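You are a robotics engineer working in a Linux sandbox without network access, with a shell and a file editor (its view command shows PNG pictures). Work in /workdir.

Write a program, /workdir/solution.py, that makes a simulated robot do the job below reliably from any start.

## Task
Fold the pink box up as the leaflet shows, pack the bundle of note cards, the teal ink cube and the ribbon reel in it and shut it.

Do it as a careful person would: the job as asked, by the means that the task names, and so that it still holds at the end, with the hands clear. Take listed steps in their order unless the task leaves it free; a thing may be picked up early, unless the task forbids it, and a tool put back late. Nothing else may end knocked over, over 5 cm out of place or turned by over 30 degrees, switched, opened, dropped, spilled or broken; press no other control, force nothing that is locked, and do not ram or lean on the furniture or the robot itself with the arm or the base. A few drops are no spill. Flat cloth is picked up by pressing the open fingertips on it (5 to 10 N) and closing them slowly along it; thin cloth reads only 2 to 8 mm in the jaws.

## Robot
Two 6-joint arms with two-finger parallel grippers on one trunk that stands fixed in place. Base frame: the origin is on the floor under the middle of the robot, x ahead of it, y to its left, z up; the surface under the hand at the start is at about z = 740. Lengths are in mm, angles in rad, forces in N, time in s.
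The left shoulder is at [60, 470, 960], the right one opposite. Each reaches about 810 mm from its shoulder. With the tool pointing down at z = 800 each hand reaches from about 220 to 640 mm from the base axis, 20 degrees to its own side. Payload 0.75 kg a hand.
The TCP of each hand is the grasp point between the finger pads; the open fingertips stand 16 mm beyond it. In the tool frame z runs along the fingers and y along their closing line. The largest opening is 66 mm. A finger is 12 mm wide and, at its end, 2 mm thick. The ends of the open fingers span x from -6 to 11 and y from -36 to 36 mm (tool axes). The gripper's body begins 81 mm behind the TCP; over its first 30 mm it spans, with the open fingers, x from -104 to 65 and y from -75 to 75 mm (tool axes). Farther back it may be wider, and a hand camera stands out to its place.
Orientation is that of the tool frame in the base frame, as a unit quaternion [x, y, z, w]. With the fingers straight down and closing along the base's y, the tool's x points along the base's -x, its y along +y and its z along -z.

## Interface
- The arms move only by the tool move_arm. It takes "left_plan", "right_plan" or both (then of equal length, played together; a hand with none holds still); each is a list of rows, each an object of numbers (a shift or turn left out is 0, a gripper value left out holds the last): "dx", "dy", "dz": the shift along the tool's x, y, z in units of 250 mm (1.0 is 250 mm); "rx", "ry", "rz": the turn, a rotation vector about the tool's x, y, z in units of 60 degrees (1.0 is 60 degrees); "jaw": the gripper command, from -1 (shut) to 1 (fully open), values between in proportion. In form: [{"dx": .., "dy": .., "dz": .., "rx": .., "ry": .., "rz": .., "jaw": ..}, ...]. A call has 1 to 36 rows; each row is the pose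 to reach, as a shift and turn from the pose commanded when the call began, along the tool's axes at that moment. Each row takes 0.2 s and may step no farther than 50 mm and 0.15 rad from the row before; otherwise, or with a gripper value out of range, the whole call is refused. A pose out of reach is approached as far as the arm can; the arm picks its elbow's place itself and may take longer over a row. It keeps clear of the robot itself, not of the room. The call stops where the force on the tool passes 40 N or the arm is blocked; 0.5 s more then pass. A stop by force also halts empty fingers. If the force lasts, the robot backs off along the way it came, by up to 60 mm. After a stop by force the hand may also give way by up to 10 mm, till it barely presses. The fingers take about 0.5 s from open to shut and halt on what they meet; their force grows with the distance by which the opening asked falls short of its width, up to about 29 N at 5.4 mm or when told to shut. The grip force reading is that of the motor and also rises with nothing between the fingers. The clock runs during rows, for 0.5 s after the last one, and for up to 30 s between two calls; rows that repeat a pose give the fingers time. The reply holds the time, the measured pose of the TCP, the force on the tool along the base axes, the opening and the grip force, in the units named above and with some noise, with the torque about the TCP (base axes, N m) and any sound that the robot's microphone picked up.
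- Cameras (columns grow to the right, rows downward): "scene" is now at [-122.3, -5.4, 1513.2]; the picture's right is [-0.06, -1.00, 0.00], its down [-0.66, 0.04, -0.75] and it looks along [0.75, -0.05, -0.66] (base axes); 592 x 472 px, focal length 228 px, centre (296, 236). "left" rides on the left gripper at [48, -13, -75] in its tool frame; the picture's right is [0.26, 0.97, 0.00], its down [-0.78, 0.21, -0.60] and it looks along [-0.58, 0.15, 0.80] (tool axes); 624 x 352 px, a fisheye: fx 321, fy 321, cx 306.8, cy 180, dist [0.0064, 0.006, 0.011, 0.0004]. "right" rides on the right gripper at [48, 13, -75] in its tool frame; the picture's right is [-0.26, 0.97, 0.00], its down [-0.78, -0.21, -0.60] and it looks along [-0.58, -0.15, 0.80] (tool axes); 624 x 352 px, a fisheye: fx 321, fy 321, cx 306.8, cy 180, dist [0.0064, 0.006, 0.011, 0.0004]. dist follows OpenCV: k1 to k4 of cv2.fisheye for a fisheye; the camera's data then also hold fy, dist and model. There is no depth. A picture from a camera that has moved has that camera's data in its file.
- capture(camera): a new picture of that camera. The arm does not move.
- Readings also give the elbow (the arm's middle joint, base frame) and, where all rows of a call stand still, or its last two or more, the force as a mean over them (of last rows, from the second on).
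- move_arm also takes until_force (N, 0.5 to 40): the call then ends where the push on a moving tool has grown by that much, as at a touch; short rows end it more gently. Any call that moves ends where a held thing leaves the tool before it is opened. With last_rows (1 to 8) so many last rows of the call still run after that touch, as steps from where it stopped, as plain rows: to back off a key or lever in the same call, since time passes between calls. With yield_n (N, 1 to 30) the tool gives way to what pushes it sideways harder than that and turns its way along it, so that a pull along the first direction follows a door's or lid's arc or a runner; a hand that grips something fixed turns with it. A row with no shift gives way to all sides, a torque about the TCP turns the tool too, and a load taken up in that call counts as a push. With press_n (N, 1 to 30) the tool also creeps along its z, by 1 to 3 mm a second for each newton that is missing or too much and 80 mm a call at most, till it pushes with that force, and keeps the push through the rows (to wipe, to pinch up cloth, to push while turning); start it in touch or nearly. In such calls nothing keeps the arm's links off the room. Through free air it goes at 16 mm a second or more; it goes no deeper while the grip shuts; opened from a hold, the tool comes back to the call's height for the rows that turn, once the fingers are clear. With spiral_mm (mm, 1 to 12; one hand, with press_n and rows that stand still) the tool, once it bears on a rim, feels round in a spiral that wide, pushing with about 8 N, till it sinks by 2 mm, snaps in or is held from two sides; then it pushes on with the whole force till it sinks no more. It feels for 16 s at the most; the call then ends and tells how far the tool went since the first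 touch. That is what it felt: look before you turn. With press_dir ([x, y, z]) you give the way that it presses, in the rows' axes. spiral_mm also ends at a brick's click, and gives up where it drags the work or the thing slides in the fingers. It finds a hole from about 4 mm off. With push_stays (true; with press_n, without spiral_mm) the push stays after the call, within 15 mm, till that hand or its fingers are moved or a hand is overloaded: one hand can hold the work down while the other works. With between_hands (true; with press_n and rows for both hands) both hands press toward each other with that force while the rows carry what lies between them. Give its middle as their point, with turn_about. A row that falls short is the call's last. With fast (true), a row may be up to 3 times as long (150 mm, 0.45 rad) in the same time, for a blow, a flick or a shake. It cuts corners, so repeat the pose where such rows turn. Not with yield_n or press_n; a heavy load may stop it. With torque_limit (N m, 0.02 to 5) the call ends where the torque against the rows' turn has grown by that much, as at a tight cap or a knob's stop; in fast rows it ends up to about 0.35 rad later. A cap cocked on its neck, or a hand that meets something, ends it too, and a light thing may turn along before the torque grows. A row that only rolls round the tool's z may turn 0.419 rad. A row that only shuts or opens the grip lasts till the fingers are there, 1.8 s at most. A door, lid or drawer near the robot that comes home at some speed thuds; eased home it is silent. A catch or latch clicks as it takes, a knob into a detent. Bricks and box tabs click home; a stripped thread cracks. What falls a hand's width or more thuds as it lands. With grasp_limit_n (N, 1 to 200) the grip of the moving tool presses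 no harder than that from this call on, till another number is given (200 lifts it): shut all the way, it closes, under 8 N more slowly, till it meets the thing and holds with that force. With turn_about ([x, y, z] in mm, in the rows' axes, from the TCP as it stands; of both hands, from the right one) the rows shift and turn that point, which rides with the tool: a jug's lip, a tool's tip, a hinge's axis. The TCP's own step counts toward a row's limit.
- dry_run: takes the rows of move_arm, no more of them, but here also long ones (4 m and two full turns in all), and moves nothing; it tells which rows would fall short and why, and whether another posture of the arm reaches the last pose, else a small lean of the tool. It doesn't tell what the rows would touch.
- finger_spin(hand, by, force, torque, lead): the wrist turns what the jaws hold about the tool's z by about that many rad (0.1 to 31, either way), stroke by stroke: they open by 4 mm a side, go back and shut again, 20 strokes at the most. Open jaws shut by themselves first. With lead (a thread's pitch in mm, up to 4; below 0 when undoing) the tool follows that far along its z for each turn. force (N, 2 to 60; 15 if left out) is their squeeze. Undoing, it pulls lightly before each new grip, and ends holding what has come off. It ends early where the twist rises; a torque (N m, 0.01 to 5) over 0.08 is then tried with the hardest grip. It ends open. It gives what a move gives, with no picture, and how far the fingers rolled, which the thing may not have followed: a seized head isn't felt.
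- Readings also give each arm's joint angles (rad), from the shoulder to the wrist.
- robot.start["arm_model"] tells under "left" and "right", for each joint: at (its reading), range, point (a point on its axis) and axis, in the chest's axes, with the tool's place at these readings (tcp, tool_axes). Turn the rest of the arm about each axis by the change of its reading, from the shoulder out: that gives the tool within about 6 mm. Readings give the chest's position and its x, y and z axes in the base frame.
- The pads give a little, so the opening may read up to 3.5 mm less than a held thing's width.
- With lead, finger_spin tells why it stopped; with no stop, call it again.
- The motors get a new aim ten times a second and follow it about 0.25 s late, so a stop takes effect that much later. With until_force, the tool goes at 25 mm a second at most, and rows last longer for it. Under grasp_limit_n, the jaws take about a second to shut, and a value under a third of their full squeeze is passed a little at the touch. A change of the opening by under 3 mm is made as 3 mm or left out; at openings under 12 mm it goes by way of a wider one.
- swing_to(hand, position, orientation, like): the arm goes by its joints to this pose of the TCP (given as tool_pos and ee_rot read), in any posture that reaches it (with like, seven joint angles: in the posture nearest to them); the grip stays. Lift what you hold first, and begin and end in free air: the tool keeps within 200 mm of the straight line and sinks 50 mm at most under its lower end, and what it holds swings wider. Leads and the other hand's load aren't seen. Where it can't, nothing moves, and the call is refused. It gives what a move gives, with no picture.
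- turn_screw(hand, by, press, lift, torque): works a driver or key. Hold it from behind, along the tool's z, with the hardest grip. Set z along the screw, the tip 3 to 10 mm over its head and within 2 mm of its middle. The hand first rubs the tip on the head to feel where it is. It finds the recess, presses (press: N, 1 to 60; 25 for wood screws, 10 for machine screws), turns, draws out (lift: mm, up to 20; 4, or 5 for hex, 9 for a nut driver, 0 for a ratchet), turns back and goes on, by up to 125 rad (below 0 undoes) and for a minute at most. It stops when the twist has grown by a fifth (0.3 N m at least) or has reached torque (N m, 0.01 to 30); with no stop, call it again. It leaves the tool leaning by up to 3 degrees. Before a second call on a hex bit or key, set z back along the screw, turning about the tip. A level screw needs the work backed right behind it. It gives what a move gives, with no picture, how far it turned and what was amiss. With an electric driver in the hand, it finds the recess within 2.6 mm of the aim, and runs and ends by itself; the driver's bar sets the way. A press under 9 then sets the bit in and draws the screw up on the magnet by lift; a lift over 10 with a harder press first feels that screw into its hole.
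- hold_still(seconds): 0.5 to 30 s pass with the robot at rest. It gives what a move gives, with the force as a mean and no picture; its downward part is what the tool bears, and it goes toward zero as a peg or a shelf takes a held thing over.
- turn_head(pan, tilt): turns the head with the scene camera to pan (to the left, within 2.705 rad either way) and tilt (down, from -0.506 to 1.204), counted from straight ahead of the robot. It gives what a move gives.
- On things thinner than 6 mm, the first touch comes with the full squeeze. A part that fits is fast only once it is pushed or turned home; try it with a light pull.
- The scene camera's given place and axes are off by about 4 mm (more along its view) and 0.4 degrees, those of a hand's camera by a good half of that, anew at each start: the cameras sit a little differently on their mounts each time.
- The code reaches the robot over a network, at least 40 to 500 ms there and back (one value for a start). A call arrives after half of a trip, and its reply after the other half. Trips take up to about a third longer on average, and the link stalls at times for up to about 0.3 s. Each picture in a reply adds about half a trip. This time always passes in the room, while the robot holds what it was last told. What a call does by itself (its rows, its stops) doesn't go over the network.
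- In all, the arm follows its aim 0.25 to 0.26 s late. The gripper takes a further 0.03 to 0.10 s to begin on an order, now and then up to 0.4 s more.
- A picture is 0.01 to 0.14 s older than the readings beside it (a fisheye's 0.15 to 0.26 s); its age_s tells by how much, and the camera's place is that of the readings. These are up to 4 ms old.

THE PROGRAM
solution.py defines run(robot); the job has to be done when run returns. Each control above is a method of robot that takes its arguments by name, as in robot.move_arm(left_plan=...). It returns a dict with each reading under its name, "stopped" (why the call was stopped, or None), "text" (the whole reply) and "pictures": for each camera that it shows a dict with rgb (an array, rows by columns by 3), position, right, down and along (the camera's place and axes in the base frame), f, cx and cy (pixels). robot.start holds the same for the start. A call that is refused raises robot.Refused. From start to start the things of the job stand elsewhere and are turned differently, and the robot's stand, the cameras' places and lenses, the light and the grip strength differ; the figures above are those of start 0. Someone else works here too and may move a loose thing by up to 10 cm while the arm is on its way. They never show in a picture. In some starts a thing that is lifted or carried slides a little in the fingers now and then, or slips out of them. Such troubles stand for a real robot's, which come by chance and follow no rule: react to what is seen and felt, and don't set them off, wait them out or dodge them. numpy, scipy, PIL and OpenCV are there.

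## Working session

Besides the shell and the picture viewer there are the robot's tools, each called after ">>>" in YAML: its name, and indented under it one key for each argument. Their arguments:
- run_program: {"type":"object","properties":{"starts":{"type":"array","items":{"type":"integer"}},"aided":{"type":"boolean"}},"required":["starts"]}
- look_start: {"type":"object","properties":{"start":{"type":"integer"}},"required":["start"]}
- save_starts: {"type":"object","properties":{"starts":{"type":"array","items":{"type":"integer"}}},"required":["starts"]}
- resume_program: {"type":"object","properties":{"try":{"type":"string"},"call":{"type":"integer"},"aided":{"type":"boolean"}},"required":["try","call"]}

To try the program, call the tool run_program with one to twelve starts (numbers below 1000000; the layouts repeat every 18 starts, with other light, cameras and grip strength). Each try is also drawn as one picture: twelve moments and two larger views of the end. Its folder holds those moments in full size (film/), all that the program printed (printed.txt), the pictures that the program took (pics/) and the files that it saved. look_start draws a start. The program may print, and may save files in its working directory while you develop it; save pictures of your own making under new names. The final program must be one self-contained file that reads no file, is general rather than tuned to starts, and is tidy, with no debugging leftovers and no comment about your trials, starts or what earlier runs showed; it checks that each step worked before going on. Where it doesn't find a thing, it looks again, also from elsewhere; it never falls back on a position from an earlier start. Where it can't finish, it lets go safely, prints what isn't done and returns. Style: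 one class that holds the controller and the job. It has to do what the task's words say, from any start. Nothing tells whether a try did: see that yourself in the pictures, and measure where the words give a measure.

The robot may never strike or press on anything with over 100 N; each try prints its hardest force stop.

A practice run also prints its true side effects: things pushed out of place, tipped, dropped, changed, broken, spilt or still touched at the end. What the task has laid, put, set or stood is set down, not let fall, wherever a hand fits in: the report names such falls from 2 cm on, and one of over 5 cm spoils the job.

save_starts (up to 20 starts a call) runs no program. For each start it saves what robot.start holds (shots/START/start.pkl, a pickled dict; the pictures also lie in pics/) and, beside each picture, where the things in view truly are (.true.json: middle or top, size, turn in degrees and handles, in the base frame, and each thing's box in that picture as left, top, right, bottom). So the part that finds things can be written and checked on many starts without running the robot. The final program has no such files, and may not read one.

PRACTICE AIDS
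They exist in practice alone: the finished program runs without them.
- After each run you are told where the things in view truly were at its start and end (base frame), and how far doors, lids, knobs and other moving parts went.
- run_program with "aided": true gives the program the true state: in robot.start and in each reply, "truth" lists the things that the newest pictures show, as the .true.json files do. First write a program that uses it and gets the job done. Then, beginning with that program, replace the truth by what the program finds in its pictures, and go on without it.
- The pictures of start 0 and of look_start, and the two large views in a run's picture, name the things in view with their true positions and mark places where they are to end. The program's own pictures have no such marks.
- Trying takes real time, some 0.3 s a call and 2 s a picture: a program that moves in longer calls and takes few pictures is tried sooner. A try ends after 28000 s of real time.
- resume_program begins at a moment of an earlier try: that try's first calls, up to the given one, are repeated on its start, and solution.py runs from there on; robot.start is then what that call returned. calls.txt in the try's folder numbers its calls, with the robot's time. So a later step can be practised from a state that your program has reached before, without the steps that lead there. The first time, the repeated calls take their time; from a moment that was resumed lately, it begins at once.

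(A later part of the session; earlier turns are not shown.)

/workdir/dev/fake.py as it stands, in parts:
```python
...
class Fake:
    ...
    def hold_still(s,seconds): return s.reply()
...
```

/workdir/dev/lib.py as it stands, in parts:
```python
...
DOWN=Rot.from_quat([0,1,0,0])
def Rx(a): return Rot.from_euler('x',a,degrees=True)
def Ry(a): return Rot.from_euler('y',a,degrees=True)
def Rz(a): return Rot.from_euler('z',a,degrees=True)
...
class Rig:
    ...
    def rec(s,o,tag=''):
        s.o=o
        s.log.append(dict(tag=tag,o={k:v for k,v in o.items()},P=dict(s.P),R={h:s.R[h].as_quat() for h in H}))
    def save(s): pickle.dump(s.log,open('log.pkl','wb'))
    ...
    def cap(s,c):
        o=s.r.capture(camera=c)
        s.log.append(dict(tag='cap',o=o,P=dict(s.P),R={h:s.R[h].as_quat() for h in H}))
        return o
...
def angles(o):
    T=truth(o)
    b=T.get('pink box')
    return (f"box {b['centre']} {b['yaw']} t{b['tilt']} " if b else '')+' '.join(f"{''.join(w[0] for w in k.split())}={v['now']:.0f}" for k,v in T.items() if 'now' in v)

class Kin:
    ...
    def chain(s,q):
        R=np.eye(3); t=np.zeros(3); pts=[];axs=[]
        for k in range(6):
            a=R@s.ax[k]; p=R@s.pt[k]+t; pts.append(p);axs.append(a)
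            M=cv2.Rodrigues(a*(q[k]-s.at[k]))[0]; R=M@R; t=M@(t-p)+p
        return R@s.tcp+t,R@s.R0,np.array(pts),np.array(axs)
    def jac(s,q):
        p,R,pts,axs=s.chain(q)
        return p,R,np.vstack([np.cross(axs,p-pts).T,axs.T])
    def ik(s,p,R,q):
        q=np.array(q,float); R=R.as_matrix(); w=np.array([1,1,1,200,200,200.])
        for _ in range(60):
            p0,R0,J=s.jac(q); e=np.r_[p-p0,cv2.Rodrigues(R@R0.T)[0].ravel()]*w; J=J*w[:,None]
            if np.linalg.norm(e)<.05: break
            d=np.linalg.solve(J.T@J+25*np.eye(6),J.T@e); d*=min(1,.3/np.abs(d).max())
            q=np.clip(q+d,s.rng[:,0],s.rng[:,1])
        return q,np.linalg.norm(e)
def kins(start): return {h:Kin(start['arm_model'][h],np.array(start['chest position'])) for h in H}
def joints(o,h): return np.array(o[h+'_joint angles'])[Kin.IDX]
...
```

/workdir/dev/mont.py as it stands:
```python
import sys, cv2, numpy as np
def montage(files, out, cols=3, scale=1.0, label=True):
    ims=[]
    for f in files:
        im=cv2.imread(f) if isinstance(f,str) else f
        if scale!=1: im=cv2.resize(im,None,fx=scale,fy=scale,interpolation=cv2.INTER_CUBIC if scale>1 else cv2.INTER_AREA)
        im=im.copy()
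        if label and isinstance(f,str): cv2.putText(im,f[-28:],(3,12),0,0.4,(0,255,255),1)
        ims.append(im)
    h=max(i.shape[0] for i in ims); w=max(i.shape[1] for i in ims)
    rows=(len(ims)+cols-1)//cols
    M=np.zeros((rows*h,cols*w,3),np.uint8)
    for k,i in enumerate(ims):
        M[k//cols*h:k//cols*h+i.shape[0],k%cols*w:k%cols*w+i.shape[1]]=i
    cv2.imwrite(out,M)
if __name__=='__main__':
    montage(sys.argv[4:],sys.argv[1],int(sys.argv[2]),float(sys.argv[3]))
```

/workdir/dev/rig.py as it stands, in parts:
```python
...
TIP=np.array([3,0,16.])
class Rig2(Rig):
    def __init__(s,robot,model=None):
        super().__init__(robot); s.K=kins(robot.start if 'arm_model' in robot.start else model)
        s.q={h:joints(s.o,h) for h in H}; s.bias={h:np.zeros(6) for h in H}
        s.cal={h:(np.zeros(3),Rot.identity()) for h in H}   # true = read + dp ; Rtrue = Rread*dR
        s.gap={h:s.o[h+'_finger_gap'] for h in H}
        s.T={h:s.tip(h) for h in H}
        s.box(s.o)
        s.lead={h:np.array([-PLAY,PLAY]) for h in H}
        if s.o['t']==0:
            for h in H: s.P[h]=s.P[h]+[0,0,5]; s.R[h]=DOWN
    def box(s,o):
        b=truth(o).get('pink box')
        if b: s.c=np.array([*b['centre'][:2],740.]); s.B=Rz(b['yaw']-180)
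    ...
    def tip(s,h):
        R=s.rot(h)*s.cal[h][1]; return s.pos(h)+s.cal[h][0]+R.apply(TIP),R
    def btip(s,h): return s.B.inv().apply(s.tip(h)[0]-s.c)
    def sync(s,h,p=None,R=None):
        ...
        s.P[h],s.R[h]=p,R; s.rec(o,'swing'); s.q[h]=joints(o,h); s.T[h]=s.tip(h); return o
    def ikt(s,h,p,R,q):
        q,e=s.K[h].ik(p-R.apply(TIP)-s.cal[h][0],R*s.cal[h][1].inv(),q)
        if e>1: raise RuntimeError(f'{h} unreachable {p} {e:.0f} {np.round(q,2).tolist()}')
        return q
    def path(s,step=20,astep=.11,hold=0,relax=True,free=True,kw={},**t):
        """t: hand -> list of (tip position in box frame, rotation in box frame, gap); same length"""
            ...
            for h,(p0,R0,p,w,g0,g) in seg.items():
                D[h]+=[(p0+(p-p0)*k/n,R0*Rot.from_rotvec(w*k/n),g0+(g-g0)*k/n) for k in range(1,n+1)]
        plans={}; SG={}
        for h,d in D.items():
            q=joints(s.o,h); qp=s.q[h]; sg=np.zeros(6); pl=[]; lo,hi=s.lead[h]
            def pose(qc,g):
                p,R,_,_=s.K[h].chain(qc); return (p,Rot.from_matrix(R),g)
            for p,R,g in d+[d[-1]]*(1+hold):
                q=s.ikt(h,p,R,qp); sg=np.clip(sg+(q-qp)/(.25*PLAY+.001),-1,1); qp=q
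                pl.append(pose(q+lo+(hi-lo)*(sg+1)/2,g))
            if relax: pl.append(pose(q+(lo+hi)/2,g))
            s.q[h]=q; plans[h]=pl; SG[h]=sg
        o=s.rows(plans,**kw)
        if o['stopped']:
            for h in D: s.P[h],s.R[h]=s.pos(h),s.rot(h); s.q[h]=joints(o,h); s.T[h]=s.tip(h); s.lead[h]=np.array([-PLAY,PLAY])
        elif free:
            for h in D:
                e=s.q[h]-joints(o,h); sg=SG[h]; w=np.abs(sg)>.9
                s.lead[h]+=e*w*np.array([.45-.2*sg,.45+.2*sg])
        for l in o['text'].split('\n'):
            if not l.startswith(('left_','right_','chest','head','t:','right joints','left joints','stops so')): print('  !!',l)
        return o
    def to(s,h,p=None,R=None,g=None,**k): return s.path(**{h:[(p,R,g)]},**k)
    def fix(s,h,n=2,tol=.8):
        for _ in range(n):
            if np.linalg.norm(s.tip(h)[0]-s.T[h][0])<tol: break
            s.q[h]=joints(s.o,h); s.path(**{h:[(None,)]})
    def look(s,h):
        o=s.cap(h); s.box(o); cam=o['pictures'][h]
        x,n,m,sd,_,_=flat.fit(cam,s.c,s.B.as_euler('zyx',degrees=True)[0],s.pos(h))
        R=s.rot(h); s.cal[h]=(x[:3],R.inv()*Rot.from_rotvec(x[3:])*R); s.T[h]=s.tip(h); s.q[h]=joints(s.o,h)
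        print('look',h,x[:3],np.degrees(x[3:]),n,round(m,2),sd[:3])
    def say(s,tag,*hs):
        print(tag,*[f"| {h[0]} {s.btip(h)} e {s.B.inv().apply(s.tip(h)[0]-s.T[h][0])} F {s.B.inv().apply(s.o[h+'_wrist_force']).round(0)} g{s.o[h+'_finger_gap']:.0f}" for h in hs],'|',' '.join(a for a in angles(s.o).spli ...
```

View /workdir/dev/v/a.png

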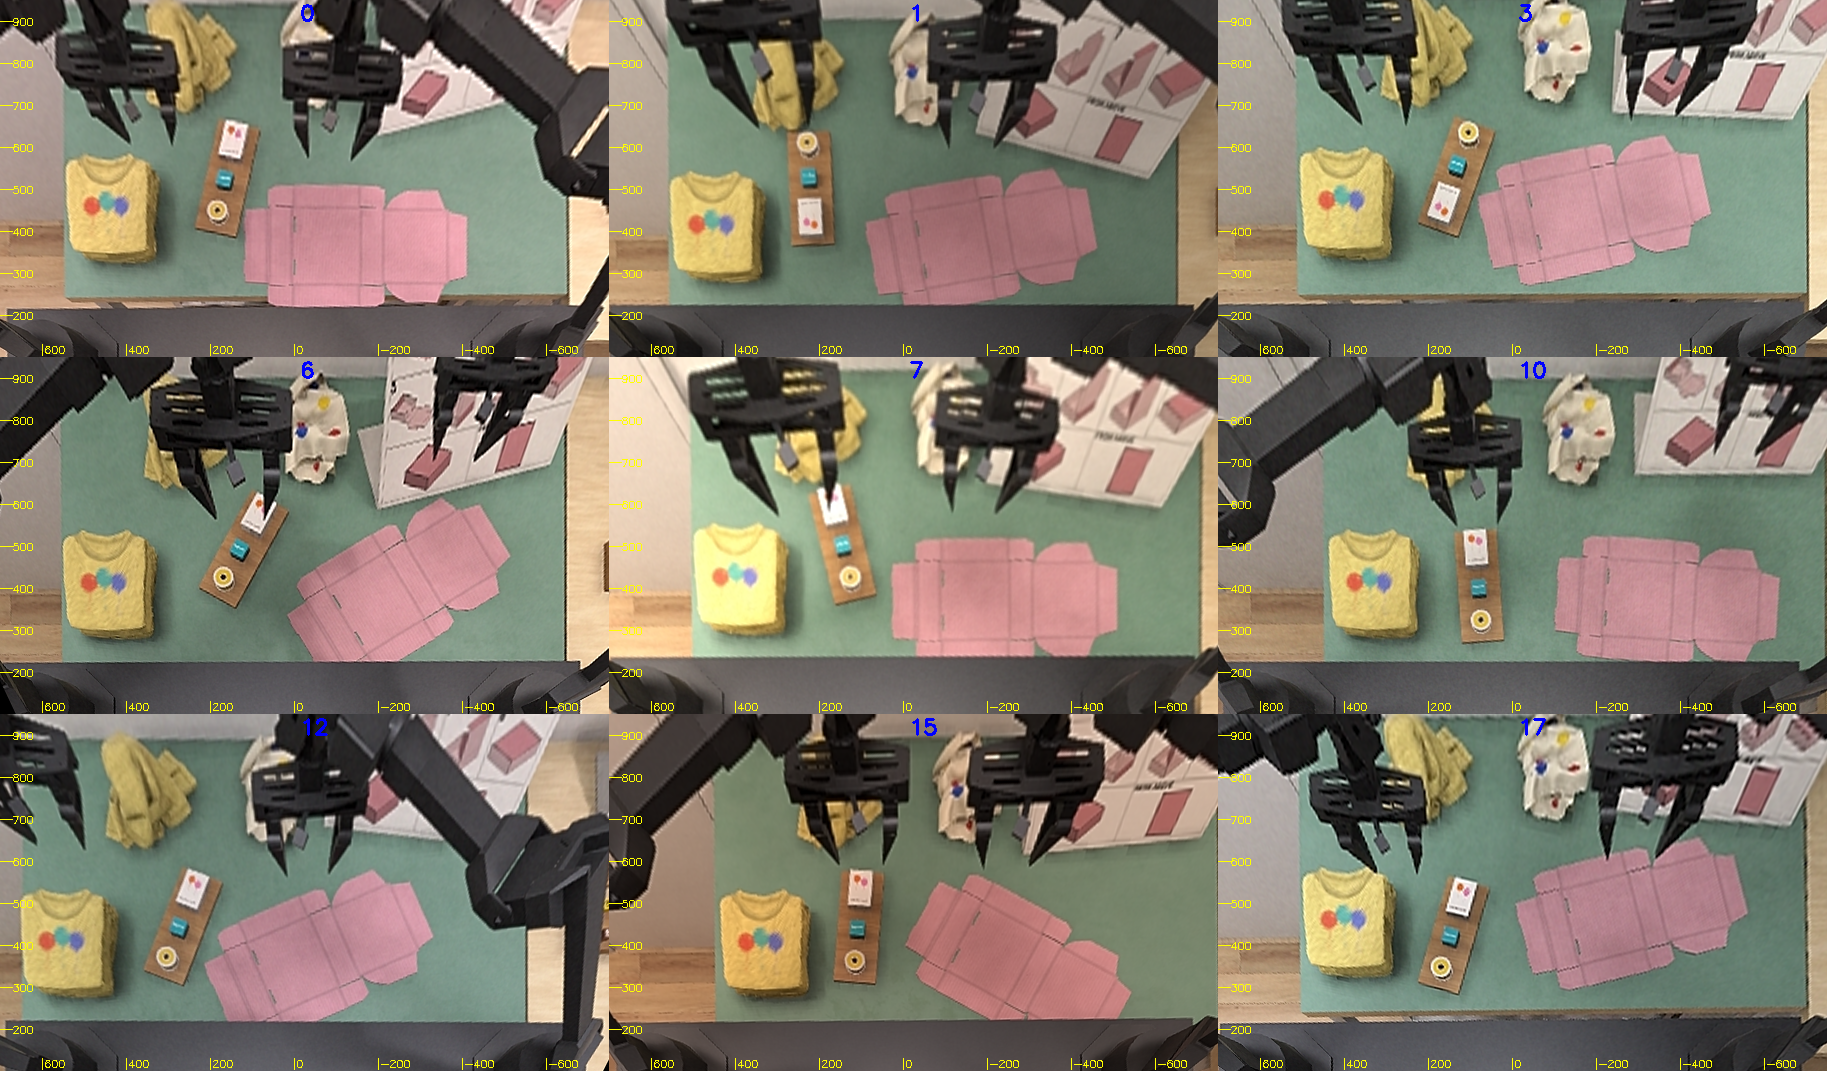

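```bash
cd /workdir; python3 - <<'E'
s=open('dev/rig.py').read()
s=s.replace("        s.T={h:s.tip(h) for h in H}\n        s.box","        s.off={h:TIP.copy() for h in H}\n        s.T={h:s.tip(h) for h in H}\n        s.box")
s=s.replace("R.apply(TIP),R","R.apply(s.off[h]),R").replace("p-R.apply(TIP)-","p-R.apply(s.off[h])-")
s=s.replace("    def btip(","""    def point(s,h,y=0,x=3,z=16):
        p,R=s.T[h]; new=np.array([x,y,z],float); s.T[h]=(p+R.apply(new-s.off[h]),R); s.off[h]=new
    def btip(""")
s=s.replace("""        if o['stopped']:
            for h in D:""","""        if o['stopped'] or 'out of reach' in o['text']:
            for h in D:""")
open('dev/rig.py','w').write(s)
E
cat > solution.py <<'E'
import sys; sys.path.insert(0,'/workdir/dev')
from rig import *
def run(robot):
    g=Rig2(robot); r,l='right','left'; C=dict(free=False,relax=False)
    RL=Rx(-35)*DOWN
    g.path(right=[((-30,-300,150),Ry(10)*DOWN,66)],left=[((30,150,150),RL,66)])
    g.path(right=[((-30,-300,70),Rx(15)*Ry(15)*DOWN,66)],left=[((30,70,70),RL,66)]); g.look(r); g.look(l)
    g.path(left=[((0,55,20),RL,0)]); 
    g.to(l,(0,55,-6),step=8,**C); g.say('hold',l)
    g.to(r,None,None,40); g.point(r,-20)
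    for t,u in((0,-40),(15,-20),(30,0),(45,20)):
        R=Rx(t)*DOWN; print('tilt',t)
        g.to(r,(u,-350,25),R); g.fix(r)
        g.to(r,(u,-345,-2),step=8,**C); g.say('down',r)
        for v in (-333,-328,-320):
            g.to(r,(u,v,-2),step=3,**C); g.say(v,r)
        g.cap(r)
        for v,z in ((-320,6),(-318,14)):
            g.to(r,(u,v,z),step=3,**C); g.say((v,z),r)
        g.to(r,(u,-350,20),**C); g.say('back',r); g.box(g.o)
    g.save()
E
python3 dev/fake.py 4
```

```text
fake done 41 calls 58 s
```

>>> run_program:
  starts: [4]
  aided: true

```text
start 4: the program ran to its end; ended at 71 s after 49 calls; force stops 0; side effects: order box is still touched; picture: runs/012_start4/film.png
truly, at the start (base frame, mm): pink box middle [409.0, -77.0, 741.0], turned -179.0 degrees; bundle of note cards middle [350.0, 214.0, 757.0], turned 105.0 degrees; pink box inside top [409.0, -79.0, 743.0], turned -179.0 degrees; teal ink cube middle [439.0, 238.0, 757.0], turned 105.0 degrees; ribbon reel middle [512.0, 258.0, 757.0], turned 105.0 degrees; folded yellow t-shirt middle [431.0, 461.0, 792.0], turned -90.0 degrees; folded yellow t-shirt middle [437.0, 455.0, 771.0], turned -89.0 degrees; order board middle [425.0, 235.0, 744.0], turned 105.0 degrees; pink box right side middle [291.0, -79.0, 741.0], turned to 0.0 degrees (shut 90.0, open 0.0); pink box right front ear middle [289.0, 28.0, 741.0], turned to -0.0 degrees (shut 90.0, open 0.0); folded yellow t-shirt middle [440.0, 459.0, 750.0], turned -91.0 degrees; pink box front wall middle [407.0, 31.0, 741.0], turned to -0.0 degrees (shut 90.0, open 0.0); pink box right back ear middle [293.0, -187.0, 741.0], turned to 0.0 degrees (shut 90.0, open 0.0); pink box wall top middle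 [406.0, 61.0, 741.0], turned to -0.0 degrees (shut 90.0, open 0.0); pink box inner wall middle [406.0, 91.0, 741.0], turned to -0.0 degrees (shut 90.0, open 0.0); pink box back wall middle [411.0, -185.0, 741.0], turned to -0.0 degrees (shut 90.0, open 0.0)
truly, at the end (base frame, mm): pink box middle [416.0, -77.0, 741.0], turned -180.0 degrees; bundle of note cards middle [350.0, 214.0, 757.0], turned 105.0 degrees; pink box inside top [416.0, -79.0, 743.0], turned -180.0 degrees; teal ink cube middle [439.0, 238.0, 757.0], turned 105.0 degrees; ribbon reel middle [512.0, 258.0, 757.0], turned 105.0 degrees; pink box front wall middle [415.0, 31.0, 742.0], turned to 0.0 degrees (shut 90.0, open 0.0); pink box lid flap middle [419.0, -387.0, 742.0], turned to 1.1 degrees (shut 90.0, open 0.0); pink box wall top middle [415.0, 61.0, 742.0], turned to -0.0 degrees (shut 90.0, open 0.0); pink box inner wall middle [415.0, 90.0, 742.0], turned to -0.0 degrees (shut 90.0, open 0.0); pink box left front ear middle [533.0, 31.0, 742.0], turned to 0.0 degrees (shut 90.0, open 0.0); pink box right front ear middle [297.0, 29.0, 742.0], turned to 0.0 degrees (shut 90.0, open 0.0); pink box left side middle [534.0, -76.0, 742.0], turned to 0.0 degrees (shut 90.0, open 0.0); pink box right side middle [298.0, -78.0, 742.0], turned to 0.0 degrees (shut 90.0, open 0.0); pink box lid middle [418.0, -289.0, 742.0], turned to -0.0 degrees (shut 90.0, open 0.0); pink box left lid wing middle [525.0, -291.0, 742.0], turned to 0.1 degrees (shut 90.0, open 0.0); pink box back wall middle [417.0, -186.0, 742.0], turned to 0.0 degrees (shut 90.0, open 0.0)
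truly, parts that move: pink box right side turns from 90 (shut) to 0 (open) degrees: 0 at the start, 0 to 0 on the way, 0 at the end; pink box right front ear turns from 90 (shut) to 0 (open) degrees: -0 at the start, -0 to -0 on the way, 0 at the end; pink box front wall turns from 90 (shut) to 0 (open) degrees: -0 at the start, -0 to -0 on the way, 0 at the end; pink box right back ear turns from 90 (shut) to 0 (open) degrees: 0 at the start, 0 to 0 on the way, 0 at the end; pink box wall top turns from 90 (shut) to 0 (open) degrees: -0 at the start, -0 to -0 on the way, -0 at the end; pink box inner wall turns from 90 (shut) to 0 (open) degrees: -0 at the start, -0 to -0 on the way, -0 at the end; pink box back wall turns from 90 (shut) to 0 (open) degrees: -0 at the start, -0 to 0.1 on the way, 0 at the end; pink box lid flap turns from 90 (shut) to 0 (open) degrees: 0 at the start, -0.1 to 3.1 on the way, 1.1 at the end
.   3. -10.] g40 | box [413.0, -83.0, 741.0] -179.0 t0
tilt 15
down | r [ -20.  -344.4   -1.3] e [0.  0.6 0.7] F [ 1. -2.  9.] g40 | box [413.0, -83.0, 741.0] -179.0 t0
-333 | r [ -19.7 -343.5   -1.1] e [  0.3 -10.5   0.9] F [ -7. -14.  12.] g42 | box [413.0, -83.0, 741.0] -179.0 t0
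-328 | r [ -19.1 -334.    -1. ] e [ 0.9 -6.   1. ] F [-5. -8.  4.] g41 | box [413.0, -83.0, 741.0] -179.0 t0
-320 | r [ -18.1 -332.8   -0.7] e [  1.9 -12.8   1.3] F [ -6. -14.   1.] g42 | box [413.0, -82.0, 741.0] -179.0 t0
(-320, 6) | r [ -19.1 -331.3    2.8] e [  0.9 -11.3  -3.2] F [  6. -11. -10.] g42 | box [414.0, -81.0, 741.0] -179.0 t0 l=1
(-318, 14) | r [ -19.9 -330.5   10.8] e [  0.1 -12.5  -3.2] F [ -0. -13. -10.] g42 | box [414.0, -80.0, 741.0] -180.0 t0 l=3
back | r [ -21.6 -350.6   17.1] e [-1.6 -0.6 -2.9] F [ 8.  1. -9.] g40 | box [415.0, -80.0, 741.0] -180.0 t0
tilt 30
down | r [  -1.  -344.1    0.1] e [-1.   0.9  2.1] F [-4. -3. 11.] g40 | box [415.0, -80.0, 741.0] -180.0 t0
-333 | r [   0.5 -335.3   -0. ] e [ 0.5 -2.3  2. ] F [ 5. -6.  2.] g40 | box [415.0, -80.0, 741.0] -180.0 t0
-328 | r [   0.7 -335.2   -0.1] e [ 0.7 -7.2  1.9] F [  2. -10.   7.] g40 | box [415.0, -80.0, 741.0] -180.0 t0
-320 | r [   2.6 -334.     0.3] e [  2.6 -14.    2.3] F [  3. -17.   9.] g41 | box [415.0, -80.0, 741.0] -179.0 t0
(-320, 6) | r [   1.5 -333.4    3.1] e [  1.5 -13.4  -2.9] F [  6. -12. -10.] g42 | box [415.0, -80.0, 741.0] -180.0 t0 l=1
(-318, 14) | r [   2.4 -332.4   11.3] e [  2.4 -14.4  -2.7] F [  9. -14. -10.] g42 | box [415.0, -79.0, 741.0] -179.0 t0 l=3
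back | r [  -2.2 -350.    16.1] e [-2.2  0.  -3.9] F [ -1.   1. -10.] g40 | box [415.0, -79.0, 741.0] -180.0 t0
tilt 45
down | r [  19.3 -345.6    0.7] e [-0.7 -0.6  2.7] F [-16.  -1.  16.] g39 | box [415.0, -79.0, 741.0] -180.0 t0
-333 | r [  22.2 -335.6    1.5] e [ 2.2 -2.6  3.5] F [ 7. -7. -1.] g40 | box [415.0, -79.0, 741.0] -180.0 t0
-328 | r [  22.6 -335.3    1.4] e [ 2.6 -7.3  3.4] F [  5. -11.   5.] g40 | box [415.0, -79.0, 741.0] -180.0 t0
-320 | r [  25.9 -333.7    1.3] e [  5.9 -13.7   3.3] F [  8. -18.   4.] g40 | box [416.0, -78.0, 741.0] -179.0 t0
(-320, 6) | r [  22.  -333.3    1.9] e [  2.  -13.3  -4.1] F [ 12. -14.  -9.] g42 | box [416.0, -78.0, 741.0] -179.0 t0
(-318, 14) | r [  21.1 -332.5    9.3] e [  1.1 -14.5  -4.7] F [  7. -14.  -9.] g42 | box [416.0, -78.0, 741.0] -179.0 t0 lf=3 l=1
back | r [  19.7 -349.2   16.5] e [-0.3  0.8 -3.5] F [-4.  2. -6.] g40 | box [416.0, -77.0, 741.0] -180.0 t0 lf=1
```

```bash
cd /workdir; python3 - <<'E'
s=open('dev/rig.py').read()
s=s.replace("s.off={h:TIP.copy() for h in H}","s.off={h:TIP.copy() for h in H}; s.side={h:0 for h in H}")
s=s.replace("R.apply(s.off[h]),R","R.apply(s.off[h]+[0,s.side[h]*s.o[h+'_finger_gap']/2,0]),R")
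s=s.replace("def ikt(s,h,p,R,q):","def ikt(s,h,p,R,q,g):").replace("p-R.apply(s.off[h])-","p-R.apply(s.off[h]+[0,s.side[h]*max(g,0)/2,0])-").replace("s.ikt(h,p,R,qp)","s.ikt(h,p,R,qp,g)")
s=s.replace("""    def point(s,h,y=0,x=3,z=16):
        p,R=s.T[h]; new=np.array([x,y,z],float); s.T[h]=(p+R.apply(new-s.off[h]),R); s.off[h]=new""","""    def point(s,h,side=0,x=3,z=16):
        p,R=s.T[h]; new=np.array([x,0,z],float); s.T[h]=(p+R.apply(new-s.off[h]+[0,(side-s.side[h])*s.gap[h]/2,0]),R); s.off[h]=new; s.side[h]=side""")
s=s.replace("""' '.join(a for a in angles(s.o).split() if not a.endswith(('=0','=-0')))""","""' '.join(a for a in angles(s.o).replace('.0','').split() if not a.endswith(('=0','=-0','t0','box')))""")
open('dev/rig.py','w').write(s)
E
cat > solution.py <<'E'
import sys; sys.path.insert(0,'/workdir/dev')
from rig import *
def run(robot):
    g=Rig2(robot); r,l='right','left'; C=dict(free=False,relax=False)
    R0=Rx(12)*Rz(90)*DOWN; v=-40
    g.path(right=[((60,-80,150),R0,66)],left=[((100,200,100),Rx(-30)*Rz(-90)*DOWN,66)])
    g.to(r,(100,-80,70),R0); g.look(r); g.point(r,1)
    g.to(r,(83,v,20),Ry(3)*R0); g.fix(r)
    g.to(r,(83,v,-5),step=8,**C); g.say('down',r); g.cap(r)
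    g.to(r,None,None,55,hold=2,**C); g.say('pinch',r); g.cap(r)
    for a,gap in((-5,55),(-12,54),(-20,52),(-20,42),(-10,30),(0,15),(0,0)):
        g.to(r,(83,v,-5),Ry(a)*R0,gap,astep=.04,hold=2,**C); g.say((a,gap),r)
        if gap in(52,30,0): g.cap(r); g.cap(l)
    g.to(r,(83,v,-3),R0,66,hold=3,**C); g.say('open',r)
    g.r.hold_still(seconds=10); g.rec(g.r.hold_still(seconds=1)); g.say('later',r)
    g.cap(l)
    g.save()
E
python3 dev/fake.py 4
```

```text
fake done 24 calls 26 s
```

>>> run_program:
  starts: [4]
  aided: true

```text
start 4: the program ran to its end; ended at 46 s after 27 calls; force stops 0; side effects: order box is still touched; order box left side is still touched; picture: runs/013_start4/film.png
truly, at the start (base frame, mm): pink box middle [409.0, -77.0, 741.0], turned -179.0 degrees; bundle of note cards middle [350.0, 214.0, 757.0], turned 105.0 degrees; pink box inside top [409.0, -79.0, 743.0], turned -179.0 degrees; teal ink cube middle [439.0, 238.0, 757.0], turned 105.0 degrees; ribbon reel middle [512.0, 258.0, 757.0], turned 105.0 degrees; folded yellow t-shirt middle [431.0, 461.0, 792.0], turned -90.0 degrees; folded yellow t-shirt middle [437.0, 455.0, 771.0], turned -89.0 degrees; order board middle [425.0, 235.0, 744.0], turned 105.0 degrees; pink box right side middle [291.0, -79.0, 741.0], turned to 0.0 degrees (shut 90.0, open 0.0); pink box right front ear middle [289.0, 28.0, 741.0], turned to -0.0 degrees (shut 90.0, open 0.0); folded yellow t-shirt middle [440.0, 459.0, 750.0], turned -91.0 degrees; pink box front wall middle [407.0, 31.0, 741.0], turned to -0.0 degrees (shut 90.0, open 0.0); pink box right back ear middle [293.0, -187.0, 741.0], turned to 0.0 degrees (shut 90.0, open 0.0); pink box wall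 top middle [406.0, 61.0, 741.0], turned to -0.0 degrees (shut 90.0, open 0.0); pink box inner wall middle [406.0, 91.0, 741.0], turned to -0.0 degrees (shut 90.0, open 0.0); pink box back wall middle [411.0, -185.0, 741.0], turned to -0.0 degrees (shut 90.0, open 0.0)
truly, at the end (base frame, mm): pink box middle [415.0, -75.0, 741.0], turned -180.0 degrees; bundle of note cards middle [350.0, 214.0, 757.0], turned 105.0 degrees; pink box inside top [415.0, -76.0, 743.0], turned -180.0 degrees; teal ink cube middle [439.0, 238.0, 757.0], turned 105.0 degrees; ribbon reel middle [512.0, 258.0, 757.0], turned 105.0 degrees; pink box left side middle [533.0, -74.0, 741.0], turned to -0.0 degrees (shut 90.0, open 0.0); pink box left back ear middle [534.0, -181.0, 742.0], turned to 0.2 degrees (shut 90.0, open 0.0); pink box back wall middle [416.0, -183.0, 741.0], turned to 0.0 degrees (shut 90.0, open 0.0); pink box inner wall middle [414.0, 93.0, 742.0], turned to -0.0 degrees (shut 90.0, open 0.0); pink box left front ear middle [532.0, 34.0, 742.0], turned to 0.2 degrees (shut 90.0, open 0.0); pink box wall top middle [414.0, 64.0, 742.0], turned to 0.0 degrees (shut 90.0, open 0.0); order board middle [425.0, 235.0, 744.0], turned 105.0 degrees; pink box front wall middle [414.0, 34.0, 742.0], turned to 0.0 degrees (shut 90.0, open 0.0); pink box left lid wing middle [524.0, -289.0, 742.0], turned to 0.1 degrees (shut 90.0, open 0.0); pink box lid middle [416.0, -286.0, 742.0], turned to -0.0 degrees (shut 90.0, open 0.0); pink box right side middle [297.0, -75.0, 742.0], turned to 0.0 degrees (shut 90.0, open 0.0)
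truly, parts that move: pink box right side turns from 90 (shut) to 0 (open) degrees: 0 at the start, 0 to 0 on the way, 0 at the end; pink box right front ear turns from 90 (shut) to 0 (open) degrees: -0 at the start, -0 to -0 on the way, -0 at the end; pink box front wall turns from 90 (shut) to 0 (open) degrees: -0 at the start, -0 to 0.1 on the way, 0 at the end; pink box right back ear turns from 90 (shut) to 0 (open) degrees: 0 at the start, 0 to 0 on the way, 0 at the end; pink box wall top turns from 90 (shut) to 0 (open) degrees: -0 at the start, -0 to -0 on the way, 0 at the end; pink box inner wall turns from 90 (shut) to 0 (open) degrees: -0 at the start, -0 to -0 on the way, -0 at the end; pink box back wall turns from 90 (shut) to 0 (open) degrees: -0 at the start, -0 to 0.1 on the way, 0 at the end; pink box left front ear turns from 90 (shut) to 0 (open) degrees: -0 at the start, -0 to 0.2 on the way, 0.2 at the end
look right [ 1.9 -1.  -2.4] [-0.4 -1.   0.4] 90 0.05 [1.1 1.3 2.8]
down | r [ 83.4 -40.    3.4] e [ 0.4 -0.   8.4] F [-12. -10.  15.] g64 | [409, -77, 741] -179
pinch | r [ 89.7 -40.    2.5] e [ 6.7 -0.   7.5] F [21. 11.  4.] g56 | [408, -77, 741] -179
(-5, 55) | r [ 88.7 -40.4   2.1] e [ 5.7 -0.4  7.1] F [18.  9.  5.] g55 | [407, -77, 741] -179
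(-12, 54) | r [ 88.6 -41.    2. ] e [ 5.6 -1.   7. ] F [17.  8.  4.] g54 | [407, -77, 741] -179
(-20, 52) | r [ 88.7 -41.3   1.9] e [ 5.7 -1.3  6.9] F [13.  8.  4.] g50 | [407, -77, 741] -179
(-20, 42) | r [ 90.2 -41.2   1.9] e [ 7.2 -1.2  6.9] F [14.  6.  1.] g41 | [409, -76, 741] -179
(-10, 30) | r [ 88.6 -40.3   2.3] e [ 5.6 -0.3  7.3] F [-10.  -7.   8.] g29 | [407, -76, 741] -179
(0, 15) | r [ 89.  -39.5   2.6] e [6.  0.5 7.6] F [-13.  -8.   8.] g14 | [407, -76, 741] -179
(0, 0) | r [ 89.1 -41.    2.7] e [ 6.1 -1.   7.7] F [19. 11.  3.] g0 | [406, -77, 741] -180
open | r [ 81.8 -37.3   2.7] e [-1.2  2.7  5.7] F [-19. -11.   9.] g66 | [414, -75, 741] -180
later | r [ 82.8 -37.    2.4] e [-0.2  3.   5.4] F [-9. -4. 10.] g66 | [415, -75, 741] -180
```

```bash
cd /workdir; python3 - <<'E'
import sys,glob; sys.path.insert(0,'dev')
from mont import *
fr=sorted(glob.glob('runs/013_start4/pics/*right.png'))[2:5]
montage([cv2.imread(f)[::-1,::-1] for f in fr],'dev/v/a.png',3)
E
```

```text
(no output)
```

View /workdir/dev/v/a.png

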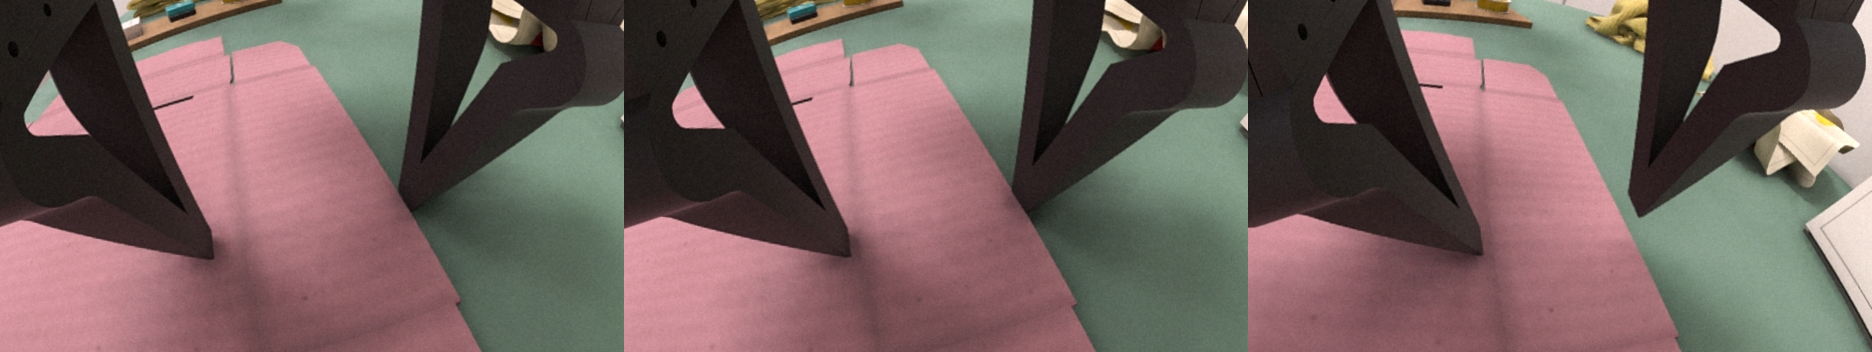

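```bash
cd /workdir; cat > solution.py <<'E'
import sys; sys.path.insert(0,'/workdir/dev')
from rig import *
def run(robot):
    g=Rig2(robot); r,l='right','left'; C=dict(free=False,relax=False)
    R0=Rx(12)*Rz(90)*DOWN; v=-40; RL=Rx(-40)*DOWN
    g.path(right=[((60,-80,150),R0,66)],left=[((-20,150,150),RL,66)])
    g.path(right=[((100,-80,70),R0,66)],left=[((-20,70,70),RL,66)]); g.look(r); g.look(l); g.point(r,-1)
    g.path(left=[((-20,60,20),RL,0)]); 
    g.to(l,(-20,60,-6),step=8,**C); g.say('hold',l)
    R=Ry(8)*R0
    g.to(r,(155,v,20),R,66); g.fix(r)
    g.to(r,(155,v,-2),step=8,**C); g.say('down',r)
    g.to(r,(137,v,-2),step=4,**C); g.say('push',r)
    for a in (10,20,30):
        g.to(r,(91.5+46*np.cos(np.radians(a)),v,53.5*np.sin(np.radians(a))-1),step=3,**C); g.say(a,r)
    g.to(r,(152,v,20),R0,**C); g.say('rel',r)
    g.to(r,(152,v,10),R0); g.say('rel',r)
    for u in (130,115,100,91):
        g.to(r,(u,v,12),step=6,**C); g.say(u,r)
        g.to(r,(150,v,12),step=10,**C); g.say('rel',r)
    g.to(r,(150,v,42),step=10,**C)
    for u in (88,80,70,60,50):
        g.to(r,(u,v,42 if u>65 else 35),step=8,**C); g.say(u,r)
        g.to(r,(130,v,42),step=10,**C); g.say('rel',r)
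    g.cap(r)
    for i in range(3): g.rec(g.r.hold_still(seconds=10)); g.say('later',r)
    g.save()
E
python3 dev/fake.py 4
```

```text
fake done 35 calls 62 s
```

>>> run_program:
  starts: [4]
  aided: true

```text
start 4: the program ran to its end; ended at 102 s after 39 calls; force stops 0; side effects: order box is still touched; picture: runs/014_start4/film.png
truly, at the start (base frame, mm): pink box middle [409.0, -77.0, 741.0], turned -179.0 degrees; bundle of note cards middle [350.0, 214.0, 757.0], turned 105.0 degrees; pink box inside top [409.0, -79.0, 743.0], turned -179.0 degrees; teal ink cube middle [439.0, 238.0, 757.0], turned 105.0 degrees; ribbon reel middle [512.0, 258.0, 757.0], turned 105.0 degrees; folded yellow t-shirt middle [431.0, 461.0, 792.0], turned -90.0 degrees; folded yellow t-shirt middle [437.0, 455.0, 771.0], turned -89.0 degrees; order board middle [425.0, 235.0, 744.0], turned 105.0 degrees; pink box right side middle [291.0, -79.0, 741.0], turned to 0.0 degrees (shut 90.0, open 0.0); pink box right front ear middle [289.0, 28.0, 741.0], turned to -0.0 degrees (shut 90.0, open 0.0); folded yellow t-shirt middle [440.0, 459.0, 750.0], turned -91.0 degrees; pink box front wall middle [407.0, 31.0, 741.0], turned to -0.0 degrees (shut 90.0, open 0.0); pink box right back ear middle [293.0, -187.0, 741.0], turned to 0.0 degrees (shut 90.0, open 0.0); pink box wall top middle [406.0, 61.0, 741.0], turned to -0.0 degrees (shut 90.0, open 0.0); pink box inner wall middle [406.0, 91.0, 741.0], turned to -0.0 degrees (shut 90.0, open 0.0); pink box back wall middle [411.0, -185.0, 741.0], turned to -0.0 degrees (shut 90.0, open 0.0)
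truly, at the end (base frame, mm): pink box middle [403.0, -86.0, 741.0], turned 175.0 degrees; bundle of note cards middle [350.0, 214.0, 757.0], turned 105.0 degrees; pink box inside top [403.0, -88.0, 743.0], turned 175.0 degrees; teal ink cube middle [439.0, 238.0, 757.0], turned 105.0 degrees; ribbon reel middle [512.0, 258.0, 757.0], turned 105.0 degrees; pink box front wall middle [412.0, 22.0, 742.0], turned to 0.0 degrees (shut 90.0, open 0.0); pink box left side middle [521.0, -96.0, 741.0], turned to 0.0 degrees (shut 90.0, open 0.0); pink box wall top middle [415.0, 52.0, 742.0], turned to -0.0 degrees (shut 90.0, open 0.0); pink box inner wall middle [417.0, 81.0, 742.0], turned to -0.0 degrees (shut 90.0, open 0.0); pink box left back ear middle [511.0, -203.0, 742.0], turned to 0.0 degrees (shut 90.0, open 0.0); pink box right front ear middle [294.0, 31.0, 742.0], turned to 0.0 degrees (shut 90.0, open 0.0); pink box right side middle [285.0, -76.0, 742.0], turned to 0.0 degrees (shut 90.0, open 0.0); pink box left front ear middle [530.0, 11.0, 742.0], turned to 0.0 degrees (shut 90.0, open 0.0); pink box back wall middle [394.0, -194.0, 741.0], turned to 0.0 degrees (shut 90.0, open 0.0); pink box left lid wing middle [491.0, -309.0, 742.0], turned to 0.0 degrees (shut 90.0, open 0.0); pink box right back ear middle [276.0, -183.0, 742.0], turned to 0.0 degrees (shut 90.0, open 0.0)
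truly, parts that move: pink box right side turns from 90 (shut) to 0 (open) degrees: 0 at the start, 0 to 0 on the way, 0 at the end; pink box right front ear turns from 90 (shut) to 0 (open) degrees: -0 at the start, -0 to -0 on the way, 0 at the end; pink box front wall turns from 90 (shut) to 0 (open) degrees: -0 at the start, -0 to -0 on the way, 0 at the end; pink box right back ear turns from 90 (shut) to 0 (open) degrees: 0 at the start, 0 to 0 on the way, 0 at the end; pink box wall top turns from 90 (shut) to 0 (open) degrees: -0 at the start, -0 to -0 on the way, -0 at the end; pink box inner wall turns from 90 (shut) to 0 (open) degrees: -0 at the start, -0 to -0 on the way, -0 at the end; pink box back wall turns from 90 (shut) to 0 (open) degrees: -0 at the start, -0 to -0 on the way, 0 at the end; pink box left back ear turns from 90 (shut) to 0 (open) degrees: 0 at the start, 0 to 0 on the way, 0 at the end
  3.6] F [-13.  -9.  11.] g65 | [412, -81, 741] -179
push | r [146.5 -45.2   1.7] e [ 9.5 -5.2  3.7] F [29. 12. -0.] g66 | [410, -82, 741] -180
10 | r [143.5 -48.6   1.9] e [ 6.7 -8.6 -6.4] F [17.  6. -5.] g66 | [408, -83, 741] 179
20 | r [133.  -44.6   4.9] e [ -1.7  -4.6 -12.4] F [23. 12. -7.] g66 | [403, -85, 741] 176
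30 | r [127.9 -43.6   9.6] e [ -3.4  -3.6 -16.2] F [22. 14. -7.] g66 | [403, -85, 741] 176
rel | r [146.5 -43.1   4.3] e [ -5.5  -3.1 -15.7] F [20. 12. -6.] g66 | [403, -85, 741] 176
rel | r [149.3 -41.6   4.5] e [-2.7 -1.6 -5.5] F [-14.  -9.  -0.] g66 | [403, -85, 741] 176
130 | r [129.5 -44.    4. ] e [-0.5 -4.  -8. ] F [21. 11. -5.] g66 | [402, -85, 741] 175
rel | r [149.6 -40.   15. ] e [-0.4  0.   3. ] F [-20. -12.   4.] g66 | [402, -85, 741] 175
115 | r [113.4 -43.5   3.9] e [-1.6 -3.5 -8.1] F [18. 11. -6.] g66 | [402, -86, 741] 175
rel | r [149.8 -40.5  13.3] e [-0.2 -0.5  1.3] F [-19. -11.   3.] g66 | [402, -86, 741] 175
100 | r [ 99.3 -43.8   4.1] e [-0.7 -3.8 -7.9] F [17. 10. -5.] g66 | [402, -86, 741] 175
rel | r [149.2 -39.2  14. ] e [-0.8  0.8  2. ] F [-20. -12.   2.] g66 | [402, -86, 741] 175
91 | r [ 89.7 -43.4   3.9] e [-1.3 -3.4 -8.1] F [16. 12. -6.] g66 | [402, -86, 741] 175
rel | r [150.6 -38.9  15.2] e [0.6 1.1 3.2] F [-19. -12.   4.] g66 | [402, -86, 741] 175
88 | r [ 84.8 -42.2  30.9] e [ -3.2  -2.2 -11.1] F [17. 11. -7.] g66 | [402, -86, 741] 175
rel | r [130.  -40.8  44.2] e [-0.  -0.8  2.2] F [-18. -11.   2.] g66 | [402, -86, 741] 175
80 | r [ 77.7 -42.9  30.9] e [ -2.3  -2.9 -11.1] F [16. 11. -7.] g66 | [402, -86, 741] 175
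rel | r [129.8 -40.2  44. ] e [-0.2 -0.2  2. ] F [-18. -12.   1.] g66 | [402, -86, 741] 175
70 | r [ 66.9 -43.4  31.3] e [ -3.1  -3.4 -10.7] F [15. 11. -7.] g66 | [402, -86, 741] 175
rel | r [129.6 -40.8  45.3] e [-0.4 -0.8  3.3] F [-18. -12.   1.] g66 | [402, -86, 741] 175
60 | r [ 56.7 -41.7  25.7] e [-3.3 -1.7 -9.3] F [15. 10. -6.] g66 | [402, -86, 741] 175
rel | r [128.7 -39.4  43.5] e [-1.3  0.6  1.5] F [-17. -11.   2.] g66 | [403, -86, 741] 175
50 | r [ 47.5 -43.1  25.9] e [-2.5 -3.1 -9.1] F [14. 11. -6.] g66 | [403, -86, 741] 175
rel | r [129.2 -40.9  44.1] e [-0.8 -0.9  2.1] F [-17. -10.   1.] g66 | [403, -86, 741] 175
later | r [130.4 -41.3  43.5] e [ 0.4 -1.3  1.5] F [-8. -5.  2.] g66 | [403, -86, 741] 175
later | r [130.4 -41.7  42.4] e [ 0.4 -1.7  0.4] F [-5. -4.  2.] g66 | [403, -86, 741] 175
later | r [129.7 -42.3  40.3] e [-0.3 -2.3 -1.7] F [-0.  1.  2.] g66 | [403, -86, 741] 175
```

```bash
cd /workdir/dev; cat > ident.py <<'E'
from lib import *
from scipy.optimize import least_squares
def grav(K,a):
    p,R,pts,axs=K.chain(a); m=[(0.8,(pts[1]+pts[2])/2,1),(0.5,(pts[2]+pts[4])/2,2),(0.9,pts[4]+(p-pts[4])*.4,5)]
    return np.array([sum(np.cross(x-pts[j],[0,0,-9.81*w])@axs[j] for w,x,k in m if k>=j) for j in range(6)])/1000
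np.set_printoptions(precision=2)
for st in (4,12):
  L=pickle.load(open(f'../runs/007_start{st}/log.pkl','rb')); s=pickle.load(open(f'../shots/{st}/start.pkl','rb')); K=kins(s)
  for h in H:
    P0=np.array(s[h+'_tool_pos']); R0=Rot.from_quat(s[h+'_ee_rot']); D=DOWN*R0.inv()
    q=np.array([K[h].ik(np.array(l['o'][h+'_tool_pos']),Rot.from_quat(l['o'][h+'_ee_rot']),joints(l['o'],h))[0] for l in L])
    q=np.array([joints(l['o'],h) for l in L])
    qc=np.array([K[h].ik(P0+[0,0,5]+D.apply(l['P'][h]-P0),D*Rot.from_quat(l['R'][h]),l['q'][h])[0] for l in L])
    Js=[K[h].jac(a)[2] for a in q]; G=np.array([grav(K[h],a) for a in q])
    F=np.array([l['o'][h+'_wrist_force'] for l in L]); T=np.array([l['o'][h+'_wrist_torque'] for l in L])
    tw=[]
    for a,f in zip(q,F):
        p,R,pts,axs=K[h].chain(a); tw.append([np.cross(pts[4]-pts[j],f)@axs[j]/1000 for j in range(3)])
    tw=np.array(tw); tt=np.array([J.T@np.r_[f,t*1000] for J,f,t in zip(Js,F,T)])/1000
    e=(qc-q)*1000; dq=np.diff(qc,axis=0,prepend=qc[:1])*1000
    print(st,h)
    for j in range(3):
        A=np.c_[tw[:,j],G[:,j],np.ones(len(q))]; k=np.linalg.lstsq(A,e[:,j],rcond=None)[0]
        print('  j',j,'e = k.(tau,G,1)',k,'res',np.std(A@k-e[:,j]).round(2),'tau+-',np.median(tw[dq[:,j]>30,j]).round(2),np.median(tw[dq[:,j]<-30,j]).round(2),'G',G[:,j].min().round(1),G[:,j].max().round(1), 'corr(|tau|,|G|)',np.corrcoef(np.abs(tw[np.abs(dq[:,j])>40,j]),np.abs(G[np.abs(dq[:,j])>40,j]))[0,1].round(2))
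E
python3 ident.py 2>/dev/null
```

```text
4 left
  j 0 e = k.(tau,G,1) [-5.12  0.   -0.96] res 2.48 tau+- -0.34 0.35 G 0.0 0.0 corr(|tau|,|G|) nan
  j 1 e = k.(tau,G,1) [-8.48 -2.33  1.09] res 3.49 tau+- -1.44 2.61 G 3.0 6.4 corr(|tau|,|G|) -0.14
  j 2 e = k.(tau,G,1) [-4.69 -1.06 -1.97] res 2.9 tau+- -1.6 1.92 G 2.6 3.3 corr(|tau|,|G|) 0.43
4 right
  j 0 e = k.(tau,G,1) [-6.34  0.    0.92] res 2.46 tau+- -0.16 0.31 G 0.0 0.0 corr(|tau|,|G|) nan
  j 1 e = k.(tau,G,1) [-7.97 -2.87  9.38] res 4.18 tau+- -1.59 2.65 G 2.9 6.7 corr(|tau|,|G|) -0.43
  j 2 e = k.(tau,G,1) [-4.11  1.06 -7.48] res 3.45 tau+- -1.36 2.01 G 2.7 3.5 corr(|tau|,|G|) 0.46
12 left
  j 0 e = k.(tau,G,1) [-4.57  0.   -0.4 ] res 2.46 tau+- -0.16 0.57 G 0.0 0.0 corr(|tau|,|G|) nan
  j 1 e = k.(tau,G,1) [-7.99 -1.94 -5.15] res 4.43 tau+- -1.54 2.87 G 3.1 6.4 corr(|tau|,|G|) -0.24
  j 2 e = k.(tau,G,1) [-4.47 -3.97  7.95] res 3.08 tau+- -1.86 2.27 G 2.6 3.3 corr(|tau|,|G|) 0.42
12 right
  j 0 e = k.(tau,G,1) [-5.82  0.    2.51] res 2.92 tau+- -0.28 0.28 G 0.0 0.0 corr(|tau|,|G|) nan
  j 1 e = k.(tau,G,1) [-7.6  -2.87 12.28] res 3.57 tau+- -1.62 2.32 G 2.9 6.7 corr(|tau|,|G|) -0.32
  j 2 e = k.(tau,G,1) [-4.55 -2.55  8.23] res 3.45 tau+- -1.42 1.99 G 2.7 3.5 corr(|tau|,|G|) 0.6
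```

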